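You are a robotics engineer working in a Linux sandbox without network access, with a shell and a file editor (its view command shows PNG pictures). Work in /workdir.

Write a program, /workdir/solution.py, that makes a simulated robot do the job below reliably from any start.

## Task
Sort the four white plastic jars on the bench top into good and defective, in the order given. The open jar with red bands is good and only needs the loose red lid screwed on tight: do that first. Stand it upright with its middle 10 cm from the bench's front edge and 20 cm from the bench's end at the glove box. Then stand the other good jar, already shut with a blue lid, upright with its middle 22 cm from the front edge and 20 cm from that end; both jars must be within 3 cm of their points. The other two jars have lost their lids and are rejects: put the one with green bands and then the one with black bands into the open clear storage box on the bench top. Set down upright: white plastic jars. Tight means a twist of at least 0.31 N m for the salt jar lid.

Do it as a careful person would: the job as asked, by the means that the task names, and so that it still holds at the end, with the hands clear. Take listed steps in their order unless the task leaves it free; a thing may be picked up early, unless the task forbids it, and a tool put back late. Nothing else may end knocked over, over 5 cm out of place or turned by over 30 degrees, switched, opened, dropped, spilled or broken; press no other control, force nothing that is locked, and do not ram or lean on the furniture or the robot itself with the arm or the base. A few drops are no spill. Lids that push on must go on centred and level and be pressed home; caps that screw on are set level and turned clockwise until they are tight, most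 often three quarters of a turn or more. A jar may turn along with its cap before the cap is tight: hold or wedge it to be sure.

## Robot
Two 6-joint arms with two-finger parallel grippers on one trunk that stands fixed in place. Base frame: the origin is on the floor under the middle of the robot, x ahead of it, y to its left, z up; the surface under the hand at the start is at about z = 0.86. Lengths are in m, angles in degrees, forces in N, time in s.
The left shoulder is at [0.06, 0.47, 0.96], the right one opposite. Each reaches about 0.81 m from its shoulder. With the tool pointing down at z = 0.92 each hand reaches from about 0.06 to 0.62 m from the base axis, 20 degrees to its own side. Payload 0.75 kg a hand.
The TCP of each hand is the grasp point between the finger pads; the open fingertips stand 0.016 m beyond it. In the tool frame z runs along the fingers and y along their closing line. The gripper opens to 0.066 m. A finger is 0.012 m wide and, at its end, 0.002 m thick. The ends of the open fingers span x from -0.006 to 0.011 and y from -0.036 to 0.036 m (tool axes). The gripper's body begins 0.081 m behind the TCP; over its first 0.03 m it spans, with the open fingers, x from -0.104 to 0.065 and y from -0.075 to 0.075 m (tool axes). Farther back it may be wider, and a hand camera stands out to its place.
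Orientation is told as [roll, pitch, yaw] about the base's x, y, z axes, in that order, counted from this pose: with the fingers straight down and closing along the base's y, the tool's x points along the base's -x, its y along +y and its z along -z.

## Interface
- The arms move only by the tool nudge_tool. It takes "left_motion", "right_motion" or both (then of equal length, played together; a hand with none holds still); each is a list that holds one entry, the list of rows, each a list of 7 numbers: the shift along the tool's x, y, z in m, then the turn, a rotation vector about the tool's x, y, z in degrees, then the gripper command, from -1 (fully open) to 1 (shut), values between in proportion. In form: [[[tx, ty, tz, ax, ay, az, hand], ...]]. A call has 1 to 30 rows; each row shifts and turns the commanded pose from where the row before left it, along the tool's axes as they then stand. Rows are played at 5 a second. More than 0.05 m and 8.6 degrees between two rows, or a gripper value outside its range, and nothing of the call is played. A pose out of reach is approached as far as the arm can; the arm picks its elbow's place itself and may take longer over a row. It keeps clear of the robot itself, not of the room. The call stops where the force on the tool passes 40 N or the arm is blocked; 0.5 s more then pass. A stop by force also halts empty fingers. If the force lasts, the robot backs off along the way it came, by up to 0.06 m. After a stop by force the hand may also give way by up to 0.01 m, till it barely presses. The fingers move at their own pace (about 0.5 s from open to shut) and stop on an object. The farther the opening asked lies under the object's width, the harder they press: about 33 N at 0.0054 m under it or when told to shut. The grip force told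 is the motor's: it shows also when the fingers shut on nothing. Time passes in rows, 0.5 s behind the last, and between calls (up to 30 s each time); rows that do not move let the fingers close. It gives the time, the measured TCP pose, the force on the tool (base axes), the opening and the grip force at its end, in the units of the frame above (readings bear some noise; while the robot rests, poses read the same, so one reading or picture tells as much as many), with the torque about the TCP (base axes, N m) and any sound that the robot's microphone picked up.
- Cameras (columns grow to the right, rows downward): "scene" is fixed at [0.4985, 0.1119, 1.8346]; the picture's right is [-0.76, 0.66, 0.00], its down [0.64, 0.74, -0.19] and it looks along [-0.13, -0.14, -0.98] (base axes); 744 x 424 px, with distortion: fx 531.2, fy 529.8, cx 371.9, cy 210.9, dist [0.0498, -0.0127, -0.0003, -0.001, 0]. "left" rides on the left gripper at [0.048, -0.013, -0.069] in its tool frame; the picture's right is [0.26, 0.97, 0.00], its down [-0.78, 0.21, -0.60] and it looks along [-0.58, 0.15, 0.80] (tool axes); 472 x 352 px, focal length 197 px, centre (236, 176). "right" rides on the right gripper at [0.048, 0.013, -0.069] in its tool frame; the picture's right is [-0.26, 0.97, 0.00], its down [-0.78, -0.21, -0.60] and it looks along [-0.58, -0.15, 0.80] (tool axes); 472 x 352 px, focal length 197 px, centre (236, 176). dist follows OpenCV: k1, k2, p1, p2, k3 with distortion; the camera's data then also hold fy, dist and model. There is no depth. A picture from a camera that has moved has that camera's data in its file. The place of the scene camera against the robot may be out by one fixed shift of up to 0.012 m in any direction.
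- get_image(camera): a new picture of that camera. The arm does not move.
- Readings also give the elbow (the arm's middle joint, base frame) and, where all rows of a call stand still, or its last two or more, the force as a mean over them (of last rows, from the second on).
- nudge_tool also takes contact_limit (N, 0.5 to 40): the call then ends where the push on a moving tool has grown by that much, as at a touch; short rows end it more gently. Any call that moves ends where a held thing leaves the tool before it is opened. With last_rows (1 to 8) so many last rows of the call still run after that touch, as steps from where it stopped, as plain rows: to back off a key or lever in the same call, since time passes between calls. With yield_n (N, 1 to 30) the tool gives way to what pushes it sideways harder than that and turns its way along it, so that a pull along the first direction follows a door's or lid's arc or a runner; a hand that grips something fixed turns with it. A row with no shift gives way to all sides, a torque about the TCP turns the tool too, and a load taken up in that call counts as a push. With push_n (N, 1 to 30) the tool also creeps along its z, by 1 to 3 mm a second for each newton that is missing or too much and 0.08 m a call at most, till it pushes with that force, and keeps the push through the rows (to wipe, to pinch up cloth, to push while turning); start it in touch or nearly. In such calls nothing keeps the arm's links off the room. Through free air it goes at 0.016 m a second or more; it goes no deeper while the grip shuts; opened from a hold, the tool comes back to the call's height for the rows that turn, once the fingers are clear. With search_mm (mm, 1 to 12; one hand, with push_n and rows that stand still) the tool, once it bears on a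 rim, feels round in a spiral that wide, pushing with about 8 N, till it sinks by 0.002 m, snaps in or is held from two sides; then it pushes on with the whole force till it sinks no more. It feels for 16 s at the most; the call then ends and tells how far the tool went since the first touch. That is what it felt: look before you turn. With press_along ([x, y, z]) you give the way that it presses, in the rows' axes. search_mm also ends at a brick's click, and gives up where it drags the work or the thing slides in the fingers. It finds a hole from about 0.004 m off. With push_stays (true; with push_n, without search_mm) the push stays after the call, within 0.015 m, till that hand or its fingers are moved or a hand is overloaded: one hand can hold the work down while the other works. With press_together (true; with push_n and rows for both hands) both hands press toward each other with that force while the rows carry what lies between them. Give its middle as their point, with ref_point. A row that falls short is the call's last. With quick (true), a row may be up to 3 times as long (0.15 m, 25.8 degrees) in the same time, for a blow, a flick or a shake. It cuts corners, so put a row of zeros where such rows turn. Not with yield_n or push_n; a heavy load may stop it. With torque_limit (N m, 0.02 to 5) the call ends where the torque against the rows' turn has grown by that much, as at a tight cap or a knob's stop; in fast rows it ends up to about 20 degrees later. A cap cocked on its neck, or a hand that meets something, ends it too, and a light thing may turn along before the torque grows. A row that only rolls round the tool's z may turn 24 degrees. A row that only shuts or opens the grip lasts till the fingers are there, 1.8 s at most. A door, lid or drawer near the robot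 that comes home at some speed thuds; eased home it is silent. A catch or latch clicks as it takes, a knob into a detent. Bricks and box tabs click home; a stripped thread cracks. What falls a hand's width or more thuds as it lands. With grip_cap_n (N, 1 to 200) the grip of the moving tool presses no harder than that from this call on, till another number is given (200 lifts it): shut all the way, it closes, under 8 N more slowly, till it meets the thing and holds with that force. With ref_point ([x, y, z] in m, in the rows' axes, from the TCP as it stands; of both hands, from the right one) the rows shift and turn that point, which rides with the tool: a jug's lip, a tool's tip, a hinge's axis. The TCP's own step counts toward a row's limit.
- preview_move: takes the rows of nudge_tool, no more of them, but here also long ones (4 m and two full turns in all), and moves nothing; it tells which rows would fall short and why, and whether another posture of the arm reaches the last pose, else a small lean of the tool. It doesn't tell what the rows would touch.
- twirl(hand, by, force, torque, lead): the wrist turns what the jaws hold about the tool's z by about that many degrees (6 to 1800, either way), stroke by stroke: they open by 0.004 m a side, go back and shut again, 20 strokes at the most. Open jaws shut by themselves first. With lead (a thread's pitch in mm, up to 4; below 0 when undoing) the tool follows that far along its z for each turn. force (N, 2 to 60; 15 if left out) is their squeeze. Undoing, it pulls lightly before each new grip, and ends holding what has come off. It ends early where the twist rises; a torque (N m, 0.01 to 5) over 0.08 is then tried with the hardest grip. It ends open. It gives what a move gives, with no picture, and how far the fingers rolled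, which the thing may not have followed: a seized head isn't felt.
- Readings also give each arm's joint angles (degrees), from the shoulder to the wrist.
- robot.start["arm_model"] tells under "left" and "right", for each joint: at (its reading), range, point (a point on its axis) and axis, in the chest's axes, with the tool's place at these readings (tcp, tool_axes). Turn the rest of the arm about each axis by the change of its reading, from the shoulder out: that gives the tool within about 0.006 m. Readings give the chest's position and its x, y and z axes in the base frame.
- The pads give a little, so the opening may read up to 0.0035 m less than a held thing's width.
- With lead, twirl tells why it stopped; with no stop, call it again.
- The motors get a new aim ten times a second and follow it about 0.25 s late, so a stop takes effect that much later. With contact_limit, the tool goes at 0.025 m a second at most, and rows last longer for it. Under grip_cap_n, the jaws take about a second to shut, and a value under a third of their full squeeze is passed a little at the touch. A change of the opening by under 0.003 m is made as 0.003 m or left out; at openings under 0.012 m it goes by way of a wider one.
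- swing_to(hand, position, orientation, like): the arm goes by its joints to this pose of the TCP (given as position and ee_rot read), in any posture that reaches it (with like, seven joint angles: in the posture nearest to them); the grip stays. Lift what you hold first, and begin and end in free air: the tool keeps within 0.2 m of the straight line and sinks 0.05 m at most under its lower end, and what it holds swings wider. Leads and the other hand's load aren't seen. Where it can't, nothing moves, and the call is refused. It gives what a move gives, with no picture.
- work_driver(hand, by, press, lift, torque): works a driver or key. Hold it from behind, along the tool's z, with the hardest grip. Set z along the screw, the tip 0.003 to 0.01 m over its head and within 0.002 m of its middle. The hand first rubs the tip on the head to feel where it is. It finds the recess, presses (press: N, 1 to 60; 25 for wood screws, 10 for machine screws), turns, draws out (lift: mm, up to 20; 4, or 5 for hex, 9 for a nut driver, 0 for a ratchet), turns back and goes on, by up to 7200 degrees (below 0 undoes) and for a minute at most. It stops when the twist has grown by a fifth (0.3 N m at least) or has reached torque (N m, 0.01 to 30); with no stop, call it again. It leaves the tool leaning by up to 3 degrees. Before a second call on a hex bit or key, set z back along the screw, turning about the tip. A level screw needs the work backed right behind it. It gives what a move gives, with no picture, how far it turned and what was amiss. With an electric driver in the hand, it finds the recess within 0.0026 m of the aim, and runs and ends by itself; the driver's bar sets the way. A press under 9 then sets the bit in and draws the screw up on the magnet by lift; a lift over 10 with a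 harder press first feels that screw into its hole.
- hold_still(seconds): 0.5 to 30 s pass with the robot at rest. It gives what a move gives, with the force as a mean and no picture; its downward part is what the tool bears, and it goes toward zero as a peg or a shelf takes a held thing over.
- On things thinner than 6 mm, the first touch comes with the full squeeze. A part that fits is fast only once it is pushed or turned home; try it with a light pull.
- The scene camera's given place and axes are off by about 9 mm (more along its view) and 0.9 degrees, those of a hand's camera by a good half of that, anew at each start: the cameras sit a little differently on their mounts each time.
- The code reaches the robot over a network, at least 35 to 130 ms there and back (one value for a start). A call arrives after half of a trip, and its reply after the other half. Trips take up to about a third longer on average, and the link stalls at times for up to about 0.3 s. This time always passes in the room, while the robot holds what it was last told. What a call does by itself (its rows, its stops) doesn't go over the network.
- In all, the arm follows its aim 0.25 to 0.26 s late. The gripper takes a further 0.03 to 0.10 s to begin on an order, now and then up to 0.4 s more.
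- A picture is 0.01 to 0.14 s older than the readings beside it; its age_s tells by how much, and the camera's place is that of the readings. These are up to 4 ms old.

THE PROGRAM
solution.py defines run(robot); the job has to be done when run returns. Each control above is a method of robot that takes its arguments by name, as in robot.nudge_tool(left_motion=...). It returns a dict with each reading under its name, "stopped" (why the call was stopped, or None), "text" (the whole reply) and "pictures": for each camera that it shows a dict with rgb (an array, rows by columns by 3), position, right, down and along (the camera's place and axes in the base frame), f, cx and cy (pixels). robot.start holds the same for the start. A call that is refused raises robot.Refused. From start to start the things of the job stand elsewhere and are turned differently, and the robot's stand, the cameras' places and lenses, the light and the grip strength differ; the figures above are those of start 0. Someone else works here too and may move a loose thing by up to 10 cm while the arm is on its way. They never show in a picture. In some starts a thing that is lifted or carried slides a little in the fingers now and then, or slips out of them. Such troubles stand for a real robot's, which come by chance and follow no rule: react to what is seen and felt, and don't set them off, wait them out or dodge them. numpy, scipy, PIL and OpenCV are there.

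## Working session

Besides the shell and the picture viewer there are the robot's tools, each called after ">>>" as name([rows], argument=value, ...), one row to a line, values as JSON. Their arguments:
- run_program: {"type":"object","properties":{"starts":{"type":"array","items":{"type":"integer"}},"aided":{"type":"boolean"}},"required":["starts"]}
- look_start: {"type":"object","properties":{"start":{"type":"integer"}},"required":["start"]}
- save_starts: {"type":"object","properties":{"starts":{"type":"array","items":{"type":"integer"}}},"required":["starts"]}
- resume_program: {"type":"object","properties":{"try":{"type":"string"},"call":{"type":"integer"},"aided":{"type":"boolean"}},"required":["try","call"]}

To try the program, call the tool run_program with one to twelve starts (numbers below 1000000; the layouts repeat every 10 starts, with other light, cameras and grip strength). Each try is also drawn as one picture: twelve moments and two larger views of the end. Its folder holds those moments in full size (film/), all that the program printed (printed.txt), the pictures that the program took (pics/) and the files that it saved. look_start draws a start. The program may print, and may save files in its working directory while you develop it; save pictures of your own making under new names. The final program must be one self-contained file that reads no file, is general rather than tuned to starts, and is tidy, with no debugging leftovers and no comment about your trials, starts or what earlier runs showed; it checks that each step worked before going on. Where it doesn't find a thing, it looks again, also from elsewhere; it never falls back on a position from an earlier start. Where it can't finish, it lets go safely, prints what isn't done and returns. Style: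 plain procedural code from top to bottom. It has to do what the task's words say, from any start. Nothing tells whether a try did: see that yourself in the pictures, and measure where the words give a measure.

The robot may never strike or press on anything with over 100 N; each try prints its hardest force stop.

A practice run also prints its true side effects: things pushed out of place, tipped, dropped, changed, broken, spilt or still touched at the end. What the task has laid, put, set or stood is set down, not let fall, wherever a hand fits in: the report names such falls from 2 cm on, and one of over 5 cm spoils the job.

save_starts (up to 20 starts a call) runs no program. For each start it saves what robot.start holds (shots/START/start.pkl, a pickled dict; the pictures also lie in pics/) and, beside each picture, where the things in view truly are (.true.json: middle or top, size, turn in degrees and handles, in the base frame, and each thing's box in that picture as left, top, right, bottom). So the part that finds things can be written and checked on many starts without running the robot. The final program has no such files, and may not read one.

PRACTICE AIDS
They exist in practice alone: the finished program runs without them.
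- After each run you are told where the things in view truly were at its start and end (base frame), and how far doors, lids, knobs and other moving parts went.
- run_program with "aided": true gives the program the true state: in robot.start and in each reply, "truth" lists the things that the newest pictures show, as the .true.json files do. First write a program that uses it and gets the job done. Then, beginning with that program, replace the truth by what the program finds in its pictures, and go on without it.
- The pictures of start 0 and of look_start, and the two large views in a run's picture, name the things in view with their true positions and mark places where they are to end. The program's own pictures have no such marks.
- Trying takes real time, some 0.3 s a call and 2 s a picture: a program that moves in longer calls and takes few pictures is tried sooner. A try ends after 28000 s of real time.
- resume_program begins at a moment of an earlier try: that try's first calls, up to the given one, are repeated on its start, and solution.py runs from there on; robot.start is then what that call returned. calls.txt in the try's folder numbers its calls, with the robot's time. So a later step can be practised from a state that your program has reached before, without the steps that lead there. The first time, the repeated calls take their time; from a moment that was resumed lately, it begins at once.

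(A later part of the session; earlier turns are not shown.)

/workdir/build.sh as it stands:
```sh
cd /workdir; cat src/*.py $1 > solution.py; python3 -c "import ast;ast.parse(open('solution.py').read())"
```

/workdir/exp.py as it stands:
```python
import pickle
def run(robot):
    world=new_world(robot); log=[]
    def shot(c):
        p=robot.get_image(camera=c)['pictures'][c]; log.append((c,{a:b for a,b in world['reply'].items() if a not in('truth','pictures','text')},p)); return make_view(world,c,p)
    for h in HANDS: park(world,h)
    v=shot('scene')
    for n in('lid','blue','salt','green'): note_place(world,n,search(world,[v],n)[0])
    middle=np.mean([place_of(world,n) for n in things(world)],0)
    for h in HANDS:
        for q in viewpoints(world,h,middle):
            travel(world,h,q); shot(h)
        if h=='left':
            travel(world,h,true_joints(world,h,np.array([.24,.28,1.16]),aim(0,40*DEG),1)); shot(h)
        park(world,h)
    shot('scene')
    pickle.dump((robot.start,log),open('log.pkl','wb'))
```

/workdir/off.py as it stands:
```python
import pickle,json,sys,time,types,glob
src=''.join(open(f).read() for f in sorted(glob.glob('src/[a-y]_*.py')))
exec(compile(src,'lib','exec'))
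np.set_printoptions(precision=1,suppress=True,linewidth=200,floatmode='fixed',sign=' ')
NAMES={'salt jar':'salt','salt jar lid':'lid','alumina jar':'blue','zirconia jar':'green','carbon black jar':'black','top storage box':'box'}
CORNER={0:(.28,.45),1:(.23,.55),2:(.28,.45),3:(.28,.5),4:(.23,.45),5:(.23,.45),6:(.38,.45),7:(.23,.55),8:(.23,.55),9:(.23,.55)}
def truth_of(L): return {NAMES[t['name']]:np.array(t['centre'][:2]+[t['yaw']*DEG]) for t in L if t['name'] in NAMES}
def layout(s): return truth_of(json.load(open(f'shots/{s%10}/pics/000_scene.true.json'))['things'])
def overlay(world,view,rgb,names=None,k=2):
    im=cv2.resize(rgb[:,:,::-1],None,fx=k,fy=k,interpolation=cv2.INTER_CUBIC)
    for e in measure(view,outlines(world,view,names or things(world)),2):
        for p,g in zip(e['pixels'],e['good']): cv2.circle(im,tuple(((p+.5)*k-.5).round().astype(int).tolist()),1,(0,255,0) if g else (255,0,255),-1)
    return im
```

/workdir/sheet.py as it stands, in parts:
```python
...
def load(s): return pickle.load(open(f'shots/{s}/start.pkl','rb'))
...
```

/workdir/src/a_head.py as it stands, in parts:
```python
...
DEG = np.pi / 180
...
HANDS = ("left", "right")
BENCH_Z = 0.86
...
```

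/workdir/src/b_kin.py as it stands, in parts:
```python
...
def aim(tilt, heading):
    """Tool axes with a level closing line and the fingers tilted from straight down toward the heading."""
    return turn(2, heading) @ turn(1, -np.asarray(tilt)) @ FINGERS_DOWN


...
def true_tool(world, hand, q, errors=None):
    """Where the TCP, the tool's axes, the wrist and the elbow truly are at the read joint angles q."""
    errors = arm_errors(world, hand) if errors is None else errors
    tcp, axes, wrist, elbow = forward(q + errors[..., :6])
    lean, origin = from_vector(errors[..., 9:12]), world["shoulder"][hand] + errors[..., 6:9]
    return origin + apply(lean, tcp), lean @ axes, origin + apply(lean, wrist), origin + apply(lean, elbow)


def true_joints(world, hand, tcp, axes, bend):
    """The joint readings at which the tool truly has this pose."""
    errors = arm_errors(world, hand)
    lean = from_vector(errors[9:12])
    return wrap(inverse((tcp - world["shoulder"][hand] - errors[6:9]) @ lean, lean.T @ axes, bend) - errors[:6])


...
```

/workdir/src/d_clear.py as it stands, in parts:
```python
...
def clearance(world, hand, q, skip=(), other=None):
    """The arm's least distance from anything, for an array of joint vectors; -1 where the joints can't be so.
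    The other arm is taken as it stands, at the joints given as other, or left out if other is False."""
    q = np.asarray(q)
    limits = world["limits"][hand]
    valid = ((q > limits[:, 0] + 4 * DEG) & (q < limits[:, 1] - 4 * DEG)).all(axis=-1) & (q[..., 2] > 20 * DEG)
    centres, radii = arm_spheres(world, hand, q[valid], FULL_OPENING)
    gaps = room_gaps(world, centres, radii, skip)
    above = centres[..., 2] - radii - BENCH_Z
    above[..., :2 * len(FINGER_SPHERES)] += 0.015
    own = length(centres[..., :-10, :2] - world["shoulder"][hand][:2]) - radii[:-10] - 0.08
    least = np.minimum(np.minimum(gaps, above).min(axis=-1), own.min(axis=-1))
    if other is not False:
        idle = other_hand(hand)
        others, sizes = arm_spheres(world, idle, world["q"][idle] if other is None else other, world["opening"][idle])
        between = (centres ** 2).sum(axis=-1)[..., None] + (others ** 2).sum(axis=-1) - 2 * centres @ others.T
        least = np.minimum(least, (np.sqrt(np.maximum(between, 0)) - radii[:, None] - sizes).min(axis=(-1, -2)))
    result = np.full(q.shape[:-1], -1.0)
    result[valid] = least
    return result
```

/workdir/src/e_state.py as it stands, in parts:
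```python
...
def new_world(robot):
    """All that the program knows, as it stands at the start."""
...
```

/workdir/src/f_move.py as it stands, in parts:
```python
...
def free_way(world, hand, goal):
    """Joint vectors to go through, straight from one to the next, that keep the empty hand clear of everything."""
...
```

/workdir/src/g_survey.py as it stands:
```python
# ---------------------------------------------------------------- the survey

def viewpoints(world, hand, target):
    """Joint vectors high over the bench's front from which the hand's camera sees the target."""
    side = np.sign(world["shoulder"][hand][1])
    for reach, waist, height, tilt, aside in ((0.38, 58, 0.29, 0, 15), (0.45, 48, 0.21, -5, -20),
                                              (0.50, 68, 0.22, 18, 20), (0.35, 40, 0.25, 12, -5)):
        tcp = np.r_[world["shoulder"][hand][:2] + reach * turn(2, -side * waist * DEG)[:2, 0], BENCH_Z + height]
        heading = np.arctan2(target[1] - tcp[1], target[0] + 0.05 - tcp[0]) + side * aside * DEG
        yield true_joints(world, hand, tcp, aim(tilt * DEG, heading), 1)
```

```bash
cd /workdir && python3 - <<'E'
s=open('src/d_clear.py').read()
s=s.replace("""    above = centres[..., 2] - radii - BENCH_Z
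""","""    above = centres[..., :-1, 2] - radii[:-1] - BENCH_Z
""")
s=s.replace("least = np.minimum(np.minimum(gaps, above).min(axis=-1), own.min(axis=-1))","least = np.min([gaps.min(axis=-1), above.min(axis=-1), own.min(axis=-1)], axis=0)")
open('src/d_clear.py','w').write(s)
E
bash build.sh exp.py; cat > t2.py <<'E'
exec(open('off.py').read())
s=0
st=pickle.load(open(f'shots/{s}/start.pkl','rb')); w=new_world(types.SimpleNamespace(start=st))
for h in HANDS:
    side=np.sign(w['shoulder'][h][1])
    home = np.array([-side * 65, -18, 100, 0, 98, 0]) * DEG
    print(h,w['q'][h]/DEG,w['limits'][h].T/DEG,true_tool(w,h,home)[0]*1e3,clearance(w,h,[w['q'][h],home])*1e3, np.array(free_way(w,h,home))/DEG)
    w['q'][h]=home
for h in HANDS:
    for q in viewpoints(w,h,np.array([.5,0])):
        t=time.time();print(h,q/DEG,clearance(w,h,[q])*1e3,len(free_way(w,h,q)),time.time()-t)
E
python3 t2.py
```

```text
left [-59.7  12.6  56.1   0.0 112.0 -59.6] [[-175.0 -104.0    2.0 -175.0 -105.0 -175.0]
 [ 175.0   70.0  178.0  175.0  126.0  175.0]] [  170.3   233.4  1105.9] [  37.6  116.0] [[-65.0 -18.0 100.0   0.0  98.0   0.0]]
right [ 60.8  29.0  29.9  -0.0 121.7  60.8] [[-175.0 -104.0    2.0 -175.0 -105.0 -175.0]
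 [ 175.0   70.0  178.0  175.0  126.0  175.0]] [ 170.3 -233.4 1105.9] [ 108.5  117.3] [[ 65.0 -18.0 100.0   0.0  98.0   0.0]]
left [-58.0   7.3  63.4   0.0 109.4 -45.9] [ 122.6] 1 0.001489877700805664
left [-48.3  23.1  56.1   0.7 105.8   7.5] [ 113.2] 1 0.0014195442199707031
left [-75.1  33.4  38.7  18.9 108.2 -88.0] [ 70.7] 1 0.002348184585571289
left [-38.3  -8.9  91.3  -3.0  86.0  14.5] [ 126.5] 1 0.0012240409851074219
right [  58.0    7.3   63.4    0.0  109.4   45.9] [ 122.6] 1 0.0012602806091308594
right [ 48.3  23.1  56.1  -0.7 105.8  -7.5] [ 113.2] 1 0.0011785030364990234
right [ 75.1  33.4  38.7 -18.9 108.2  88.0] [ 70.7] 1 0.0016252994537353516
right [ 38.3  -8.9  91.3   3.0  86.0 -14.5] [ 126.5] 1 0.0010685920715332031
```

>>> run_program(starts=[0,7])

```text
start 0: the program ran to its end; ended at 33 s after 34 calls; force stops 0; side effects: none; picture: runs/007_start0/film.png
truly, at the start (base frame, m): salt jar middle [0.401, 0.108, 0.906], turned 127.0 degrees; front strip of the bench top [0.42, -0.6, 0.86], turned -90.0 degrees; alumina jar middle [0.581, 0.082, 0.906], turned -171.0 degrees; zirconia jar middle [0.599, -0.058, 0.906], turned -111.0 degrees; top storage box middle [0.454, -0.302, 0.911], turned 176.0 degrees; carbon black jar middle [0.427, -0.072, 0.906], turned 33.0 degrees; salt jar lid middle [0.375, 0.01, 0.868], turned -90.0 degrees; alumina jar lid middle [0.581, 0.082, 0.948], turned -171.0 degrees; airlock door clamp middle [0.693, 0.095, 1.1], turned to -0.0 degrees (shut 0.0, open 90.0)
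truly, at the end (base frame, m): salt jar middle [0.401, 0.108, 0.906], turned 127.0 degrees; front strip of the bench top [0.42, -0.6, 0.86], turned -90.0 degrees; alumina jar middle [0.581, 0.082, 0.906], turned -171.0 degrees; zirconia jar middle [0.599, -0.058, 0.906], turned -111.0 degrees; top storage box middle [0.454, -0.302, 0.911], turned 176.0 degrees; carbon black jar middle [0.427, -0.072, 0.906], turned 33.0 degrees; salt jar lid middle [0.375, 0.01, 0.868], turned -90.0 degrees
truly, parts that move: airlock door clamp turns from 0 (shut) to 90 (open) degrees: -0 at the start, -0 to -0 on the way, -0 at the end; argon refill valve turns from 0 (shut) to 90 (open) degrees: -0 at the start, -0 to -0 on the way, -0 at the end; box lamp button slides from 0 (shut) to 2 (open) mm: -0 at the start, -0 to -0 on the way, -0 at the end; vacuum valve turns from 0 (shut) to 90 (open) degrees: -0 at the start, -0 to -0 on the way, -0 at the end; vacuum pump button slides from 0 (shut) to 2 (open) mm: -0 at the start, -0 to -0 on the way, -0 at the end

start 7: the program crashed; ended at 10 s after 9 calls; force stops 0; side effects: none; picture: runs/007_start7/film.png
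truly, at the start (base frame, m): salt jar middle [0.431, 0.19, 0.906], turned 25.0 degrees; front strip of the bench top [0.37, -0.5, 0.86], turned -90.0 degrees; alumina jar middle [0.609, 0.154, 0.906], turned -14.0 degrees; zirconia jar middle [0.584, 0.044, 0.906], turned -127.0 degrees; top storage box middle [0.428, -0.154, 0.911], turned 80.0 degrees; carbon black jar middle [0.441, 0.022, 0.906], turned 106.0 degrees; salt jar lid middle [0.385, 0.11, 0.868], turned -90.0 degrees; airlock door clamp middle [0.643, 0.195, 1.1], turned to -0.0 degrees (shut 0.0, open 90.0); teaspoon middle [0.54, -0.37, 0.867], turned -86.0 degrees; alumina jar lid middle [0.609, 0.154, 0.948], turned -14.0 degrees; argon refill valve middle [0.633, 0.347, 1.025], turned to -0.0 degrees (shut 0.0, open 90.0); balance tare button middle [0.652, -0.4, 0.917], slid to -0.0 (shut 0.0, open 0.002)
truly, at the end (base frame, m): salt jar middle [0.431, 0.19, 0.906], turned 25.0 degrees; alumina jar middle [0.609, 0.154, 0.906], turned -14.0 degrees; zirconia jar middle [0.584, 0.044, 0.906], turned -127.0 degrees; top storage box middle [0.428, -0.154, 0.911], turned 80.0 degrees; carbon black jar middle [0.441, 0.022, 0.906], turned 106.0 degrees; salt jar lid middle [0.385, 0.11, 0.868], turned -90.0 degrees; alumina jar lid middle [0.609, 0.154, 0.948], turned -14.0 degrees; airlock door clamp middle [0.643, 0.195, 1.1], turned to -0.0 degrees (shut 0.0, open 90.0); argon refill valve middle [0.633, 0.347, 1.025], turned to -0.0 degrees (shut 0.0, open 90.0); sponge middle [0.655, 0.29, 0.877]; box lamp button middle [0.657, 0.347, 0.925], slid to -0.0 (shut 0.0, open 0.002); vacuum valve middle [0.633, 0.482, 1.025], turned to -0.0 degrees (shut 0.0, open 90.0)
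truly, parts that move: airlock door clamp turns from 0 (shut) to 90 (open) degrees: -0 at the start, -0 to -0 on the way, -0 at the end; argon refill valve turns from 0 (shut) to 90 (open) degrees: -0 at the start, -0 to -0 on the way, -0 at the end; balance tare button slides from 0 (shut) to 2 (open) mm: -0 at the start, -0 to -0 on the way, -0 at the end; box lamp button slides from 0 (shut) to 2 (open) mm: -0 at the start, -0 to -0 on the way, -0 at the end; vacuum valve turns from 0 (shut) to 90 (open) degrees: -0 at the start, -0 to -0 on the way, -0 at the end
Traceback (most recent call last):
  File "solution.py", line 857, in run
    travel(world,h,q); shot(h)
    ~~~~~~^^^^^^^^^^^
  File "solution.py", line 808, in travel
    for via in free_way(world, hand, goal):
               ~~~~~~~~^^^^^^^^^^^^^^^^^^^
  File "solution.py", line 788, in free_way
    if clear(start, goal):
       ~~~~~^^^^^^^^^^^^^
  File "solution.py", line 782, in clear
    path = joint_line(a, b)
  File "solution.py", line 772, in joint_line
    return np.linspace(start, end, int(np.abs(end - start).max() / (2.5 * DEG)) + 2)
                                   ~~~^^^^^^^^^^^^^^^^^^^^^^^^^^^^^^^^^^^^^^^^^
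ValueError: cannot convert float NaN to integer
```

```bash
cd /workdir && cat runs/007_start0/calls.txt | cut -c1-200 | head -50; ls runs/007_start0 runs/007_start0/pics
```

```text
1 1.2 s swing_to
2 2.4 s swing_to
3 3.6 s swing_to
4 4.9 s swing_to
5 6.1 s swing_to
6 6.2 s get_image
7 8.9 s swing_to
8 10.0 s swing_to
9 10.1 s get_image
10 11.6 s swing_to
11 11.6 s get_image
12 13.0 s swing_to
13 14.4 s swing_to
14 14.5 s get_image
15 15.9 s swing_to
16 17.4 s swing_to
17 17.4 s get_image
18 18.9 s swing_to
19 20.2 s swing_to
20 20.3 s get_image
21 22.2 s swing_to
22 23.3 s swing_to
23 24.5 s swing_to
24 24.5 s get_image
25 26.0 s swing_to
26 26.1 s get_image
27 27.5 s swing_to
28 28.9 s swing_to
29 29.0 s get_image
30 30.4 s swing_to
31 31.8 s swing_to
32 31.9 s get_image
33 33.2 s swing_to
34 33.3 s get_image
runs/007_start0:
calls.txt
film
film.png
log.pkl
pics
printed.txt
solution.py

runs/007_start0/pics:
000_left.json
000_left.png
000_right.json
000_right.png
000_scene.json
000_scene.png
007_scene.json
007_scene.png
010_left.json
010_left.png
013_left.json
013_left.png
016_left.json
016_left.png
020_left.json
020_left.png
023_left.json
023_left.png
028_right.json
028_right.png
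030_right.json
030_right.png
034_right.json
034_right.png
037_right.json
037_right.png
039_scene.json
039_scene.png
```

View /workdir/runs/007_start0/film.png

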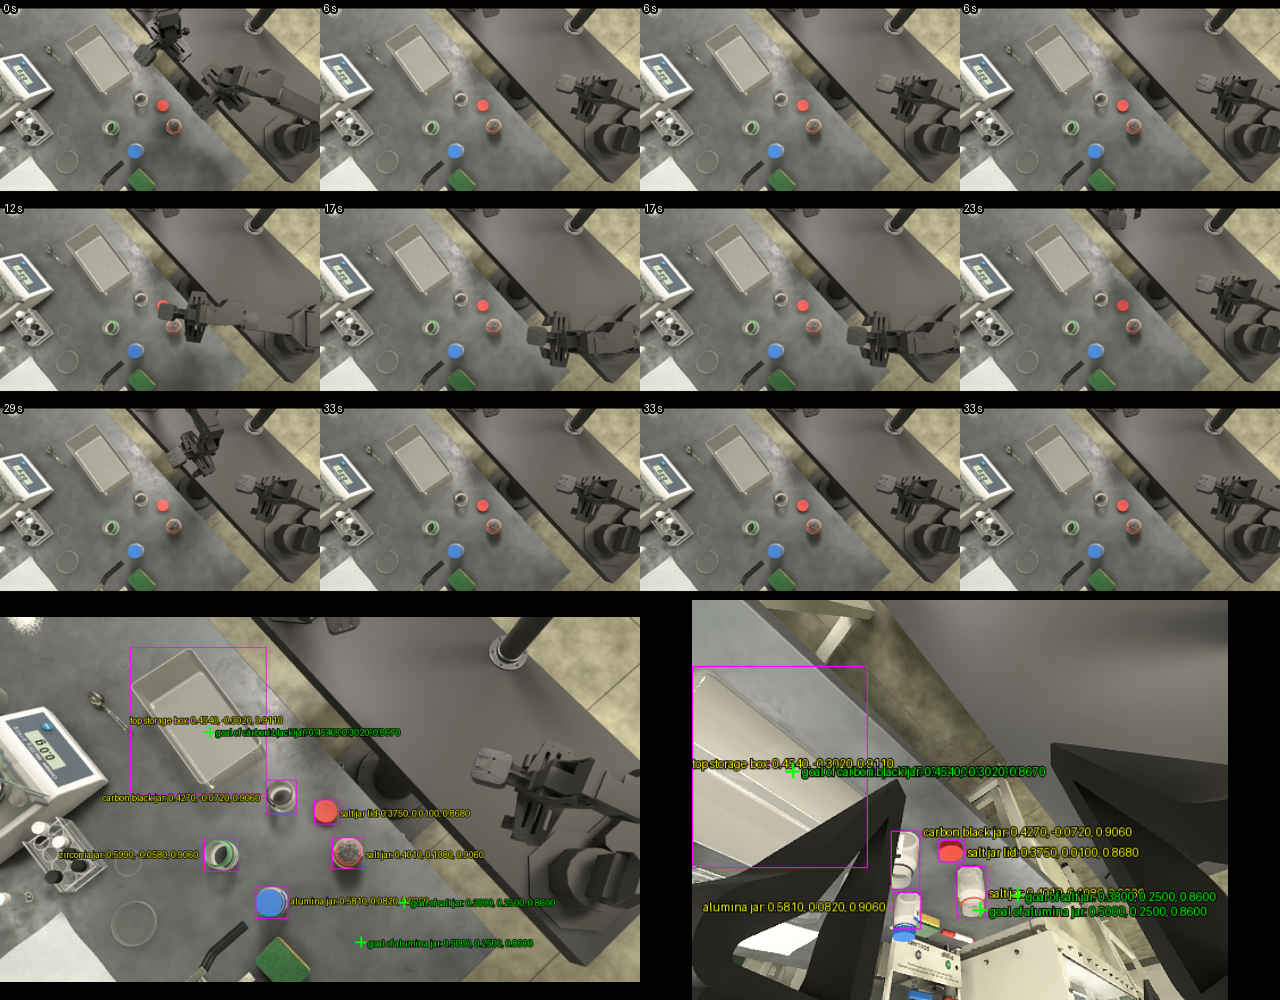

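```bash
cd /workdir && cat sheet.py; python3 - <<'E'
import pickle,cv2,numpy as np
st,log=pickle.load(open('runs/007_start0/log.pkl','rb'))
ims=[cv2.resize(p['rgb'][::-1,::-1,::-1],(472,352)) for c,r,p in log if c!='scene']
cv2.imwrite('tmp/a.png',np.vstack([np.hstack(ims[i:i+3]) for i in (0,3,6)]))
E
```

```text
import pickle,sys,cv2,numpy as np,json
def load(s): return pickle.load(open(f'shots/{s}/start.pkl','rb'))
if __name__=='__main__':
    for name,ss in [('a',range(0,6)),('b',range(6,12)),('c',range(12,18))]:
        ims=[]
        for s in ss:
            im=load(s)['pictures']['scene']['rgb'][:,:,::-1].copy()
            cv2.putText(im,str(s),(10,30),0,1,(0,255,255),2)
            ims.append(im)
        rows=[np.hstack(ims[i:i+2]) for i in range(0,6,2)]
        cv2.imwrite(f'tmp/sheet_{name}.png',np.vstack(rows))
    for s in range(20):
        d=load(s); p=d['pictures']['scene']
        print(s,'cam',p['position'],p['along'],p['f'],p['rgb'].shape, 'L',d['left_position'],'R',d['right_position'])
        T={}
        for c in ['scene','left','right']:
            for t in json.load(open(f'shots/{s}/pics/000_{c}.true.json'))['things']:
                T[t['name']]=t
        for n,t in T.items():
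            print('    ',n,t.get('centre',t.get('top')),t.get('size'),t.get('yaw'))
```

View /workdir/tmp/a.png

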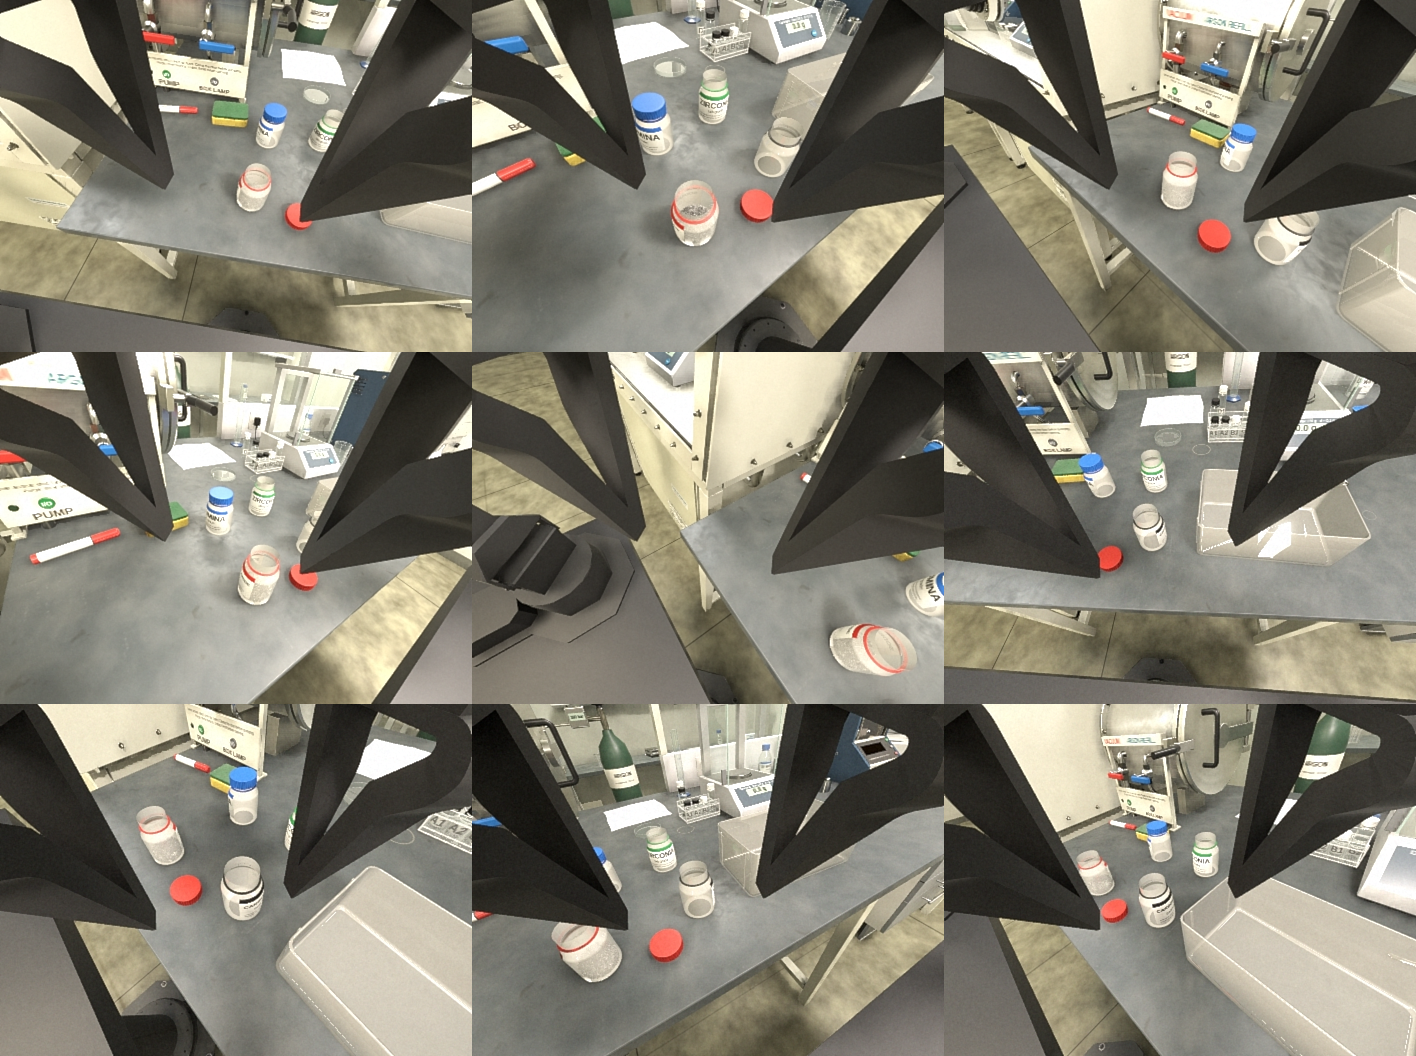

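```bash
cd /workdir && python3 - <<'E'
s=open('src/g_survey.py').read()
s=s.replace("""        yield true_joints(world, hand, tcp, aim(tilt * DEG, heading), 1)
""","""        choices = true_joints(world, hand, tcp, aim((tilt + np.arange(0, 30, 5)) * DEG, heading), 1)
        yield from choices[clearance(world, hand, choices) > 0.04][:1]
""")
open('src/g_survey.py','w').write(s)
E
bash build.sh exp.py
```

```text
(no output)
```

>>> run_program(starts=[1,2,3,4,15,6,7,8,9,16])

```text
start 1: the program ran to its end; ended at 33 s after 32 calls; force stops 0; side effects: none; picture: runs/008_start1/film.png
truly, at the start (base frame, m): salt jar middle [0.316, 0.092, 0.906], turned -176.0 degrees; front strip of the bench top [0.37, -0.5, 0.86], turned -90.0 degrees; alumina jar middle [0.515, 0.073, 0.906], turned -114.0 degrees; zirconia jar middle [0.513, -0.062, 0.906], turned -71.0 degrees; top storage box middle [0.342, -0.296, 0.911], turned 24.0 degrees; carbon black jar middle [0.355, -0.083, 0.906], turned -105.0 degrees; salt jar lid middle [0.29, 0.0, 0.868], turned -90.0 degrees; alumina jar lid middle [0.515, 0.073, 0.948], turned -114.0 degrees; airlock door clamp middle [0.643, 0.195, 1.1], turned to -0.0 degrees (shut 0.0, open 90.0); sponge middle [0.56, 0.18, 0.876]; argon refill valve middle [0.633, 0.347, 1.025], turned to -0.0 degrees (shut 0.0, open 90.0); marker pen middle [0.55, 0.34, 0.869], turned -82.0 degrees
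truly, at the end (base frame, m): salt jar middle [0.316, 0.092, 0.906], turned -176.0 degrees; front strip of the bench top [0.37, -0.5, 0.86], turned -90.0 degrees; alumina jar middle [0.515, 0.073, 0.906], turned -114.0 degrees; zirconia jar middle [0.513, -0.062, 0.906], turned -71.0 degrees; top storage box middle [0.342, -0.296, 0.911], turned 24.0 degrees; carbon black jar middle [0.355, -0.083, 0.906], turned -105.0 degrees; salt jar lid middle [0.29, 0.0, 0.868], turned -90.0 degrees; alumina jar lid middle [0.515, 0.073, 0.948], turned -114.0 degrees
truly, parts that move: airlock door clamp turns from 0 (shut) to 90 (open) degrees: -0 at the start, -0 to -0 on the way, -0 at the end; argon refill valve turns from 0 (shut) to 90 (open) degrees: -0 at the start, -0 to -0 on the way, -0 at the end; box lamp button slides from 0 (shut) to 2 (open) mm: -0 at the start, -0 to -0 on the way, -0 at the end; vacuum valve turns from 0 (shut) to 90 (open) degrees: -0 at the start, -0 to -0 on the way, -0 at the end; balance tare button slides from 0 (shut) to 2 (open) mm: -0 at the start, -0 to -0 on the way, -0 at the end

start 2: the program ran to its end; ended at 28 s after 29 calls; force stops 0; side effects: none; picture: runs/008_start2/film.png
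truly, at the start (base frame, m): salt jar middle [0.38, 0.015, 0.906], turned -90.0 degrees; front strip of the bench top [0.42, -0.6, 0.86], turned -90.0 degrees; alumina jar middle [0.552, -0.022, 0.906], turned 55.0 degrees; zirconia jar middle [0.538, -0.147, 0.906], turned -94.0 degrees; top storage box middle [0.412, -0.4, 0.911], turned 9.0 degrees; carbon black jar middle [0.396, -0.16, 0.906], turned 7.0 degrees; salt jar lid middle [0.34, -0.065, 0.868], turned -90.0 degrees; alumina jar lid middle [0.552, -0.022, 0.948], turned 55.0 degrees; airlock door clamp middle [0.693, 0.095, 1.1], turned to -0.0 degrees (shut 0.0, open 90.0); sponge middle [0.61, 0.115, 0.876]
truly, at the end (base frame, m): salt jar middle [0.38, 0.015, 0.906], turned -90.0 degrees; front strip of the bench top [0.42, -0.6, 0.86], turned -90.0 degrees; alumina jar middle [0.552, -0.022, 0.906], turned 55.0 degrees; zirconia jar middle [0.538, -0.147, 0.906], turned -94.0 degrees; top storage box middle [0.412, -0.4, 0.911], turned 9.0 degrees; carbon black jar middle [0.396, -0.16, 0.906], turned 7.0 degrees; salt jar lid middle [0.34, -0.065, 0.868], turned -90.0 degrees
truly, parts that move: airlock door clamp turns from 0 (shut) to 90 (open) degrees: -0 at the start, -0 to -0 on the way, -0 at the end; argon refill valve turns from 0 (shut) to 90 (open) degrees: -0 at the start, -0 to -0 on the way, -0 at the end; box lamp button slides from 0 (shut) to 2 (open) mm: -0 at the start, -0 to -0 on the way, -0 at the end; vacuum valve turns from 0 (shut) to 90 (open) degrees: -0 at the start, -0 to -0 on the way, -0 at the end; vacuum pump button slides from 0 (shut) to 2 (open) mm: -0 at the start, -0 to -0 on the way, -0 at the end

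start 3: the program ran to its end; ended at 33 s after 33 calls; force stops 0; side effects: none; picture: runs/008_start3/film.png
truly, at the start (base frame, m): salt jar middle [0.385, 0.126, 0.906], turned 118.0 degrees; front strip of the bench top [0.42, -0.55, 0.86], turned -90.0 degrees; alumina jar middle [0.541, 0.096, 0.906], turned -33.0 degrees; zirconia jar middle [0.537, -0.053, 0.906], turned -177.0 degrees; top storage box middle [0.396, -0.299, 0.911], turned 109.0 degrees; carbon black jar middle [0.382, -0.084, 0.906], turned -130.0 degrees; salt jar lid middle [0.34, 0.027, 0.868], turned -90.0 degrees; alumina jar lid middle [0.541, 0.096, 0.948], turned -33.0 degrees; airlock door clamp middle [0.693, 0.145, 1.1], turned to -0.0 degrees (shut 0.0, open 90.0)
truly, at the end (base frame, m): salt jar middle [0.385, 0.126, 0.906], turned 118.0 degrees; front strip of the bench top [0.42, -0.55, 0.86], turned -90.0 degrees; alumina jar middle [0.541, 0.096, 0.906], turned -33.0 degrees; zirconia jar middle [0.537, -0.053, 0.906], turned -177.0 degrees; top storage box middle [0.396, -0.299, 0.911], turned 109.0 degrees; carbon black jar middle [0.382, -0.084, 0.906], turned -130.0 degrees; salt jar lid middle [0.34, 0.027, 0.868], turned -90.0 degrees; alumina jar lid middle [0.541, 0.096, 0.948], turned -33.0 degrees
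truly, parts that move: airlock door clamp turns from 0 (shut) to 90 (open) degrees: -0 at the start, -0 to -0 on the way, -0 at the end; argon refill valve turns from 0 (shut) to 90 (open) degrees: -0 at the start, -0 to -0 on the way, -0 at the end; box lamp button slides from 0 (shut) to 2 (open) mm: -0 at the start, -0 to -0 on the way, -0 at the end; vacuum valve turns from 0 (shut) to 90 (open) degrees: -0 at the start, -0 to -0 on the way, -0 at the end

start 4: the program ran to its end; ended at 35 s after 33 calls; force stops 0; side effects: none; picture: runs/008_start4/film.png
truly, at the start (base frame, m): salt jar middle [0.348, 0.051, 0.906], turned -4.0 degrees; front strip of the bench top [0.37, -0.6, 0.86], turned -90.0 degrees; alumina jar middle [0.513, 0.028, 0.906], turned -12.0 degrees; zirconia jar middle [0.498, -0.108, 0.906], turned -78.0 degrees; top storage box middle [0.333, -0.363, 0.911], turned -144.0 degrees; carbon black jar middle [0.35, -0.146, 0.906], turned -90.0 degrees; salt jar lid middle [0.29, -0.046, 0.868], turned -90.0 degrees; alumina jar lid middle [0.513, 0.028, 0.948], turned -12.0 degrees; airlock door clamp middle [0.643, 0.095, 1.1], turned to -0.0 degrees (shut 0.0, open 90.0); sponge middle [0.56, 0.134, 0.876]; argon refill valve middle [0.633, 0.247, 1.025], turned to -0.0 degrees (shut 0.0, open 90.0); marker pen middle [0.55, 0.294, 0.869], turned -82.0 degrees
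truly, at the end (base frame, m): salt jar middle [0.348, 0.051, 0.906], turned -4.0 degrees; front strip of the bench top [0.37, -0.6, 0.86], turned -90.0 degrees; alumina jar middle [0.513, 0.028, 0.906], turned -12.0 degrees; zirconia jar middle [0.498, -0.108, 0.906], turned -78.0 degrees; top storage box middle [0.333, -0.363, 0.911], turned -144.0 degrees; carbon black jar middle [0.35, -0.146, 0.906], turned -90.0 degrees; salt jar lid middle [0.29, -0.046, 0.868], turned -90.0 degrees; alumina jar lid middle [0.513, 0.028, 0.948], turned -12.0 degrees
truly, parts that move: airlock door clamp turns from 0 (shut) to 90 (open) degrees: -0 at the start, -0 to -0 on the way, -0 at the end; argon refill valve turns from 0 (shut) to 90 (open) degrees: -0 at the start, -0 to -0 on the way, -0 at the end; box lamp button slides from 0 (shut) to 2 (open) mm: -0 at the start, -0 to -0 on the way, -0 at the end; vacuum valve turns from 0 (shut) to 90 (open) degrees: -0 at the start, -0 to -0 on the way, -0 at the end; vacuum pump button slides from 0 (shut) to 2 (open) mm: -0 at the start, -0 to -0 on the way, -0 at the end

start 15: the program ran to its end; ended at 34 s after 33 calls; force stops 0; side effects: none; picture: runs/008_start15/film.png
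truly, at the start (base frame, m): salt jar middle [0.395, 0.095, 0.906], turned 139.0 degrees; front strip of the bench top [0.37, -0.6, 0.86], turned -90.0 degrees; alumina jar middle [0.575, 0.072, 0.906], turned -127.0 degrees; zirconia jar middle [0.576, -0.071, 0.906], turned -153.0 degrees; top storage box middle [0.377, -0.314, 0.911], turned -24.0 degrees; carbon black jar middle [0.399, -0.092, 0.906], turned 127.0 degrees; salt jar lid middle [0.348, 0.01, 0.868], turned -90.0 degrees; alumina jar lid middle [0.575, 0.072, 0.948], turned -127.0 degrees; airlock door clamp middle [0.643, 0.095, 1.1], turned to -0.0 degrees (shut 0.0, open 90.0); argon refill valve middle [0.633, 0.247, 1.025], turned to -0.0 degrees (shut 0.0, open 90.0); vacuum valve middle [0.633, 0.382, 1.025], turned to -0.0 degrees (shut 0.0, open 90.0); sponge middle [0.618, 0.19, 0.876]; box lamp button middle [0.657, 0.247, 0.925], slid to -0.0 (shut 0.0, open 0.002); marker pen middle [0.608, 0.35, 0.869], turned -82.0 degrees
truly, at the end (base frame, m): salt jar middle [0.395, 0.095, 0.906], turned 139.0 degrees; alumina jar middle [0.575, 0.072, 0.906], turned -127.0 degrees; zirconia jar middle [0.576, -0.071, 0.906], turned -153.0 degrees; top storage box middle [0.377, -0.314, 0.911], turned -24.0 degrees; carbon black jar middle [0.399, -0.092, 0.906], turned 127.0 degrees; salt jar lid middle [0.348, 0.01, 0.868], turned -90.0 degrees
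truly, parts that move: airlock door clamp turns from 0 (shut) to 90 (open) degrees: -0 at the start, -0 to -0 on the way, -0 at the end; argon refill valve turns from 0 (shut) to 90 (open) degrees: -0 at the start, -0 to -0 on the way, -0 at the end; vacuum valve turns from 0 (shut) to 90 (open) degrees: -0 at the start, -0 to -0 on the way, -0 at the end; box lamp button slides from 0 (shut) to 2 (open) mm: -0 at the start, -0 to -0 on the way, -0 at the end; vacuum pump button slides from 0 (shut) to 2 (open) mm: -0 at the start, -0 to -0 on the way, -0 at the end

start 6: the program ran to its end; ended at 33 s after 31 calls; force stops 0; side effects: none; picture: runs/008_start6/film.png
truly, at the start (base frame, m): salt jar middle [0.465, -0.029, 0.906], turned 161.0 degrees; front strip of the bench top [0.52, -0.6, 0.86], turned -90.0 degrees; alumina jar middle [0.654, -0.064, 0.906], turned 149.0 degrees; zirconia jar middle [0.683, -0.2, 0.906], turned -48.0 degrees; top storage box middle [0.501, -0.414, 0.911], turned -53.0 degrees; carbon black jar middle [0.49, -0.224, 0.906], turned -174.0 degrees; salt jar lid middle [0.44, -0.117, 0.868], turned -90.0 degrees; near right rubber glove sleeve middle [0.274, 0.879, 1.167], turned to 0.0 degrees (shut 0.0, open 10.0); alumina jar lid middle [0.654, -0.064, 0.948], turned 149.0 degrees
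truly, at the end (base frame, m): salt jar middle [0.465, -0.029, 0.906], turned 161.0 degrees; front strip of the bench top [0.52, -0.6, 0.86], turned -90.0 degrees; alumina jar middle [0.654, -0.064, 0.906], turned 149.0 degrees; zirconia jar middle [0.683, -0.2, 0.906], turned -48.0 degrees; top storage box middle [0.501, -0.414, 0.911], turned -53.0 degrees; carbon black jar middle [0.49, -0.224, 0.906], turned -174.0 degrees; salt jar lid middle [0.44, -0.117, 0.868], turned -90.0 degrees
truly, parts that move: near right rubber glove sleeve turns from 0 (shut) to 10 (open) degrees: 0 at the start, 0 to 0 on the way, 0 at the end; airlock door clamp turns from 0 (shut) to 90 (open) degrees: -0 at the start, -0 to -0 on the way, -0 at the end; argon refill valve turns from 0 (shut) to 90 (open) degrees: -0 at the start, -0 to -0 on the way, -0 at the end

start 7: the program ran to its end; ended at 27 s after 27 calls; force stops 0; side effects: none; picture: runs/008_start7/film.png
truly, at the start (base frame, m): salt jar middle [0.431, 0.19, 0.906], turned 25.0 degrees; front strip of the bench top [0.37, -0.5, 0.86], turned -90.0 degrees; alumina jar middle [0.609, 0.154, 0.906], turned -14.0 degrees; zirconia jar middle [0.584, 0.044, 0.906], turned -127.0 degrees; top storage box middle [0.428, -0.154, 0.911], turned 80.0 degrees; carbon black jar middle [0.441, 0.022, 0.906], turned 106.0 degrees; salt jar lid middle [0.385, 0.11, 0.868], turned -90.0 degrees; airlock door clamp middle [0.643, 0.195, 1.1], turned to -0.0 degrees (shut 0.0, open 90.0); teaspoon middle [0.54, -0.37, 0.867], turned -86.0 degrees; alumina jar lid middle [0.609, 0.154, 0.948], turned -14.0 degrees; argon refill valve middle [0.633, 0.347, 1.025], turned to -0.0 degrees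 (shut 0.0, open 90.0); balance tare button middle [0.652, -0.4, 0.917], slid to -0.0 (shut 0.0, open 0.002)
truly, at the end (base frame, m): salt jar middle [0.431, 0.19, 0.906], turned 25.0 degrees; alumina jar middle [0.609, 0.154, 0.906], turned -14.0 degrees; zirconia jar middle [0.584, 0.044, 0.906], turned -127.0 degrees; top storage box middle [0.428, -0.154, 0.911], turned 80.0 degrees; carbon black jar middle [0.441, 0.022, 0.906], turned 106.0 degrees; salt jar lid middle [0.385, 0.11, 0.868], turned -90.0 degrees
truly, parts that move: airlock door clamp turns from 0 (shut) to 90 (open) degrees: -0 at the start, -0 to -0 on the way, -0 at the end; argon refill valve turns from 0 (shut) to 90 (open) degrees: -0 at the start, -0 to -0 on the way, -0 at the end; balance tare button slides from 0 (shut) to 2 (open) mm: -0 at the start, -0 to -0 on the way, -0 at the end; box lamp button slides from 0 (shut) to 2 (open) mm: -0 at the start, -0 to -0 on the way, -0 at the end; vacuum valve turns from 0 (shut) to 90 (open) degrees: -0 at the start, -0 to -0 on the way, -0 at the end; vacuum pump button slides from 0 (shut) to 2 (open) mm: -0 at the start, -0 to -0 on the way, -0 at the end

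start 8: the program ran to its end; ended at 27 s after 27 calls; force stops 0; side effects: none; picture: runs/008_start8/film.png
truly, at the start (base frame, m): salt jar middle [0.42, 0.195, 0.906], turned 80.0 degrees; front strip of the bench top [0.37, -0.5, 0.86], turned -90.0 degrees; alumina jar middle [0.592, 0.177, 0.906], turned 118.0 degrees; zirconia jar middle [0.625, 0.019, 0.906], turned -156.0 degrees; top storage box middle [0.355, -0.239, 0.911], turned -3.0 degrees; carbon black jar middle [0.443, 0.008, 0.906], turned -99.0 degrees; salt jar lid middle [0.376, 0.11, 0.868], turned -90.0 degrees; airlock door clamp middle [0.643, 0.195, 1.1], turned to -0.0 degrees (shut 0.0, open 90.0); alumina jar lid middle [0.592, 0.177, 0.948], turned 118.0 degrees; teaspoon middle [0.54, -0.37, 0.867], turned -86.0 degrees; argon refill valve middle [0.633, 0.347, 1.025], turned to -0.0 degrees (shut 0.0, open 90.0); balance tare button middle [0.652, -0.4, 0.917], slid to -0.0 (shut 0.0, open 0.002)
truly, at the end (base frame, m): salt jar middle [0.42, 0.195, 0.906], turned 80.0 degrees; alumina jar middle [0.592, 0.177, 0.906], turned 118.0 degrees; zirconia jar middle [0.625, 0.019, 0.906], turned -156.0 degrees; top storage box middle [0.355, -0.239, 0.911], turned -3.0 degrees; carbon black jar middle [0.443, 0.008, 0.906], turned -99.0 degrees; salt jar lid middle [0.376, 0.11, 0.868], turned -90.0 degrees; alumina jar lid middle [0.592, 0.177, 0.948], turned 118.0 degrees
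truly, parts that move: airlock door clamp turns from 0 (shut) to 90 (open) degrees: -0 at the start, -0 to -0 on the way, -0 at the end; argon refill valve turns from 0 (shut) to 90 (open) degrees: -0 at the start, -0 to -0 on the way, -0 at the end; balance tare button slides from 0 (shut) to 2 (open) mm: -0 at the start, -0 to -0 on the way, -0 at the end; box lamp button slides from 0 (shut) to 2 (open) mm: -0 at the start, -0 to -0 on the way, -0 at the end; vacuum valve turns from 0 (shut) to 90 (open) degrees: -0 at the start, -0 to -0 on the way, -0 at the end; vacuum pump button slides from 0 (shut) to 2 (open) mm: -0 at the start, -0 to -0 on the way, -0 at the end

start 9: the program ran to its end; ended at 36 s after 33 calls; force stops 0; side effects: none; picture: runs/008_start9/film.png
truly, at the start (base frame, m): salt jar middle [0.344, 0.125, 0.906], turned 82.0 degrees; front strip of the bench top [0.37, -0.5, 0.86], turned -90.0 degrees; alumina jar middle [0.522, 0.091, 0.906], turned -101.0 degrees; zirconia jar middle [0.519, -0.036, 0.906], turned 43.0 degrees; top storage box middle [0.367, -0.199, 0.911], turned -80.0 degrees; carbon black jar middle [0.35, -0.029, 0.906], turned -8.0 degrees; salt jar lid middle [0.29, 0.044, 0.868], turned -90.0 degrees; alumina jar lid middle [0.522, 0.091, 0.948], turned -101.0 degrees; airlock door clamp middle [0.643, 0.195, 1.1], turned to -0.0 degrees (shut 0.0, open 90.0); sponge middle [0.56, 0.224, 0.876]; argon refill valve middle [0.633, 0.347, 1.025], turned to -0.0 degrees (shut 0.0, open 90.0); marker pen middle [0.55, 0.384, 0.869], turned -82.0 degrees; box lamp button middle [0.657, 0.347, 0.925], slid to -0.0 (shut 0.0, open 0.002)
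truly, at the end (base frame, m): salt jar middle [0.344, 0.125, 0.906], turned 82.0 degrees; front strip of the bench top [0.37, -0.5, 0.86], turned -90.0 degrees; alumina jar middle [0.522, 0.091, 0.906], turned -101.0 degrees; zirconia jar middle [0.519, -0.036, 0.906], turned 43.0 degrees; top storage box middle [0.367, -0.199, 0.911], turned -80.0 degrees; carbon black jar middle [0.35, -0.029, 0.906], turned -8.0 degrees; salt jar lid middle [0.29, 0.044, 0.868], turned -90.0 degrees; alumina jar lid middle [0.522, 0.091, 0.948], turned -101.0 degrees
truly, parts that move: airlock door clamp turns from 0 (shut) to 90 (open) degrees: -0 at the start, -0 to -0 on the way, -0 at the end; argon refill valve turns from 0 (shut) to 90 (open) degrees: -0 at the start, -0 to -0 on the way, -0 at the end; box lamp button slides from 0 (shut) to 2 (open) mm: -0 at the start, -0 to -0 on the way, -0 at the end; vacuum valve turns from 0 (shut) to 90 (open) degrees: -0 at the start, -0 to -0 on the way, -0 at the end; balance tare button slides from 0 (shut) to 2 (open) mm: -0 at the start, -0 to -0 on the way, -0 at the end

start 16: the program ran to its end; ended at 35 s after 34 calls; force stops 0; side effects: none; picture: runs/008_start16/film.png
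truly, at the start (base frame, m): salt jar middle [0.465, -0.029, 0.906], turned 161.0 degrees; front strip of the bench top [0.52, -0.6, 0.86], turned -90.0 degrees; alumina jar middle [0.654, -0.064, 0.906], turned 149.0 degrees; zirconia jar middle [0.683, -0.2, 0.906], turned -48.0 degrees; top storage box middle [0.501, -0.414, 0.911], turned -53.0 degrees; carbon black jar middle [0.49, -0.224, 0.906], turned -174.0 degrees; salt jar lid middle [0.44, -0.117, 0.868], turned -90.0 degrees; alumina jar lid middle [0.654, -0.064, 0.948], turned 149.0 degrees
truly, at the end (base frame, m): salt jar middle [0.465, -0.029, 0.906], turned 161.0 degrees; front strip of the bench top [0.52, -0.6, 0.86], turned -90.0 degrees; alumina jar middle [0.654, -0.064, 0.906], turned 149.0 degrees; zirconia jar middle [0.683, -0.2, 0.906], turned -48.0 degrees; top storage box middle [0.501, -0.414, 0.911], turned -53.0 degrees; carbon black jar middle [0.49, -0.224, 0.906], turned -174.0 degrees; salt jar lid middle [0.44, -0.117, 0.868], turned -90.0 degrees
truly, parts that move: airlock door clamp turns from 0 (shut) to 90 (open) degrees: -0 at the start, -0 to -0 on the way, -0 at the end; argon refill valve turns from 0 (shut) to 90 (open) degrees: -0 at the start, -0 to -0 on the way, -0 at the end
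```

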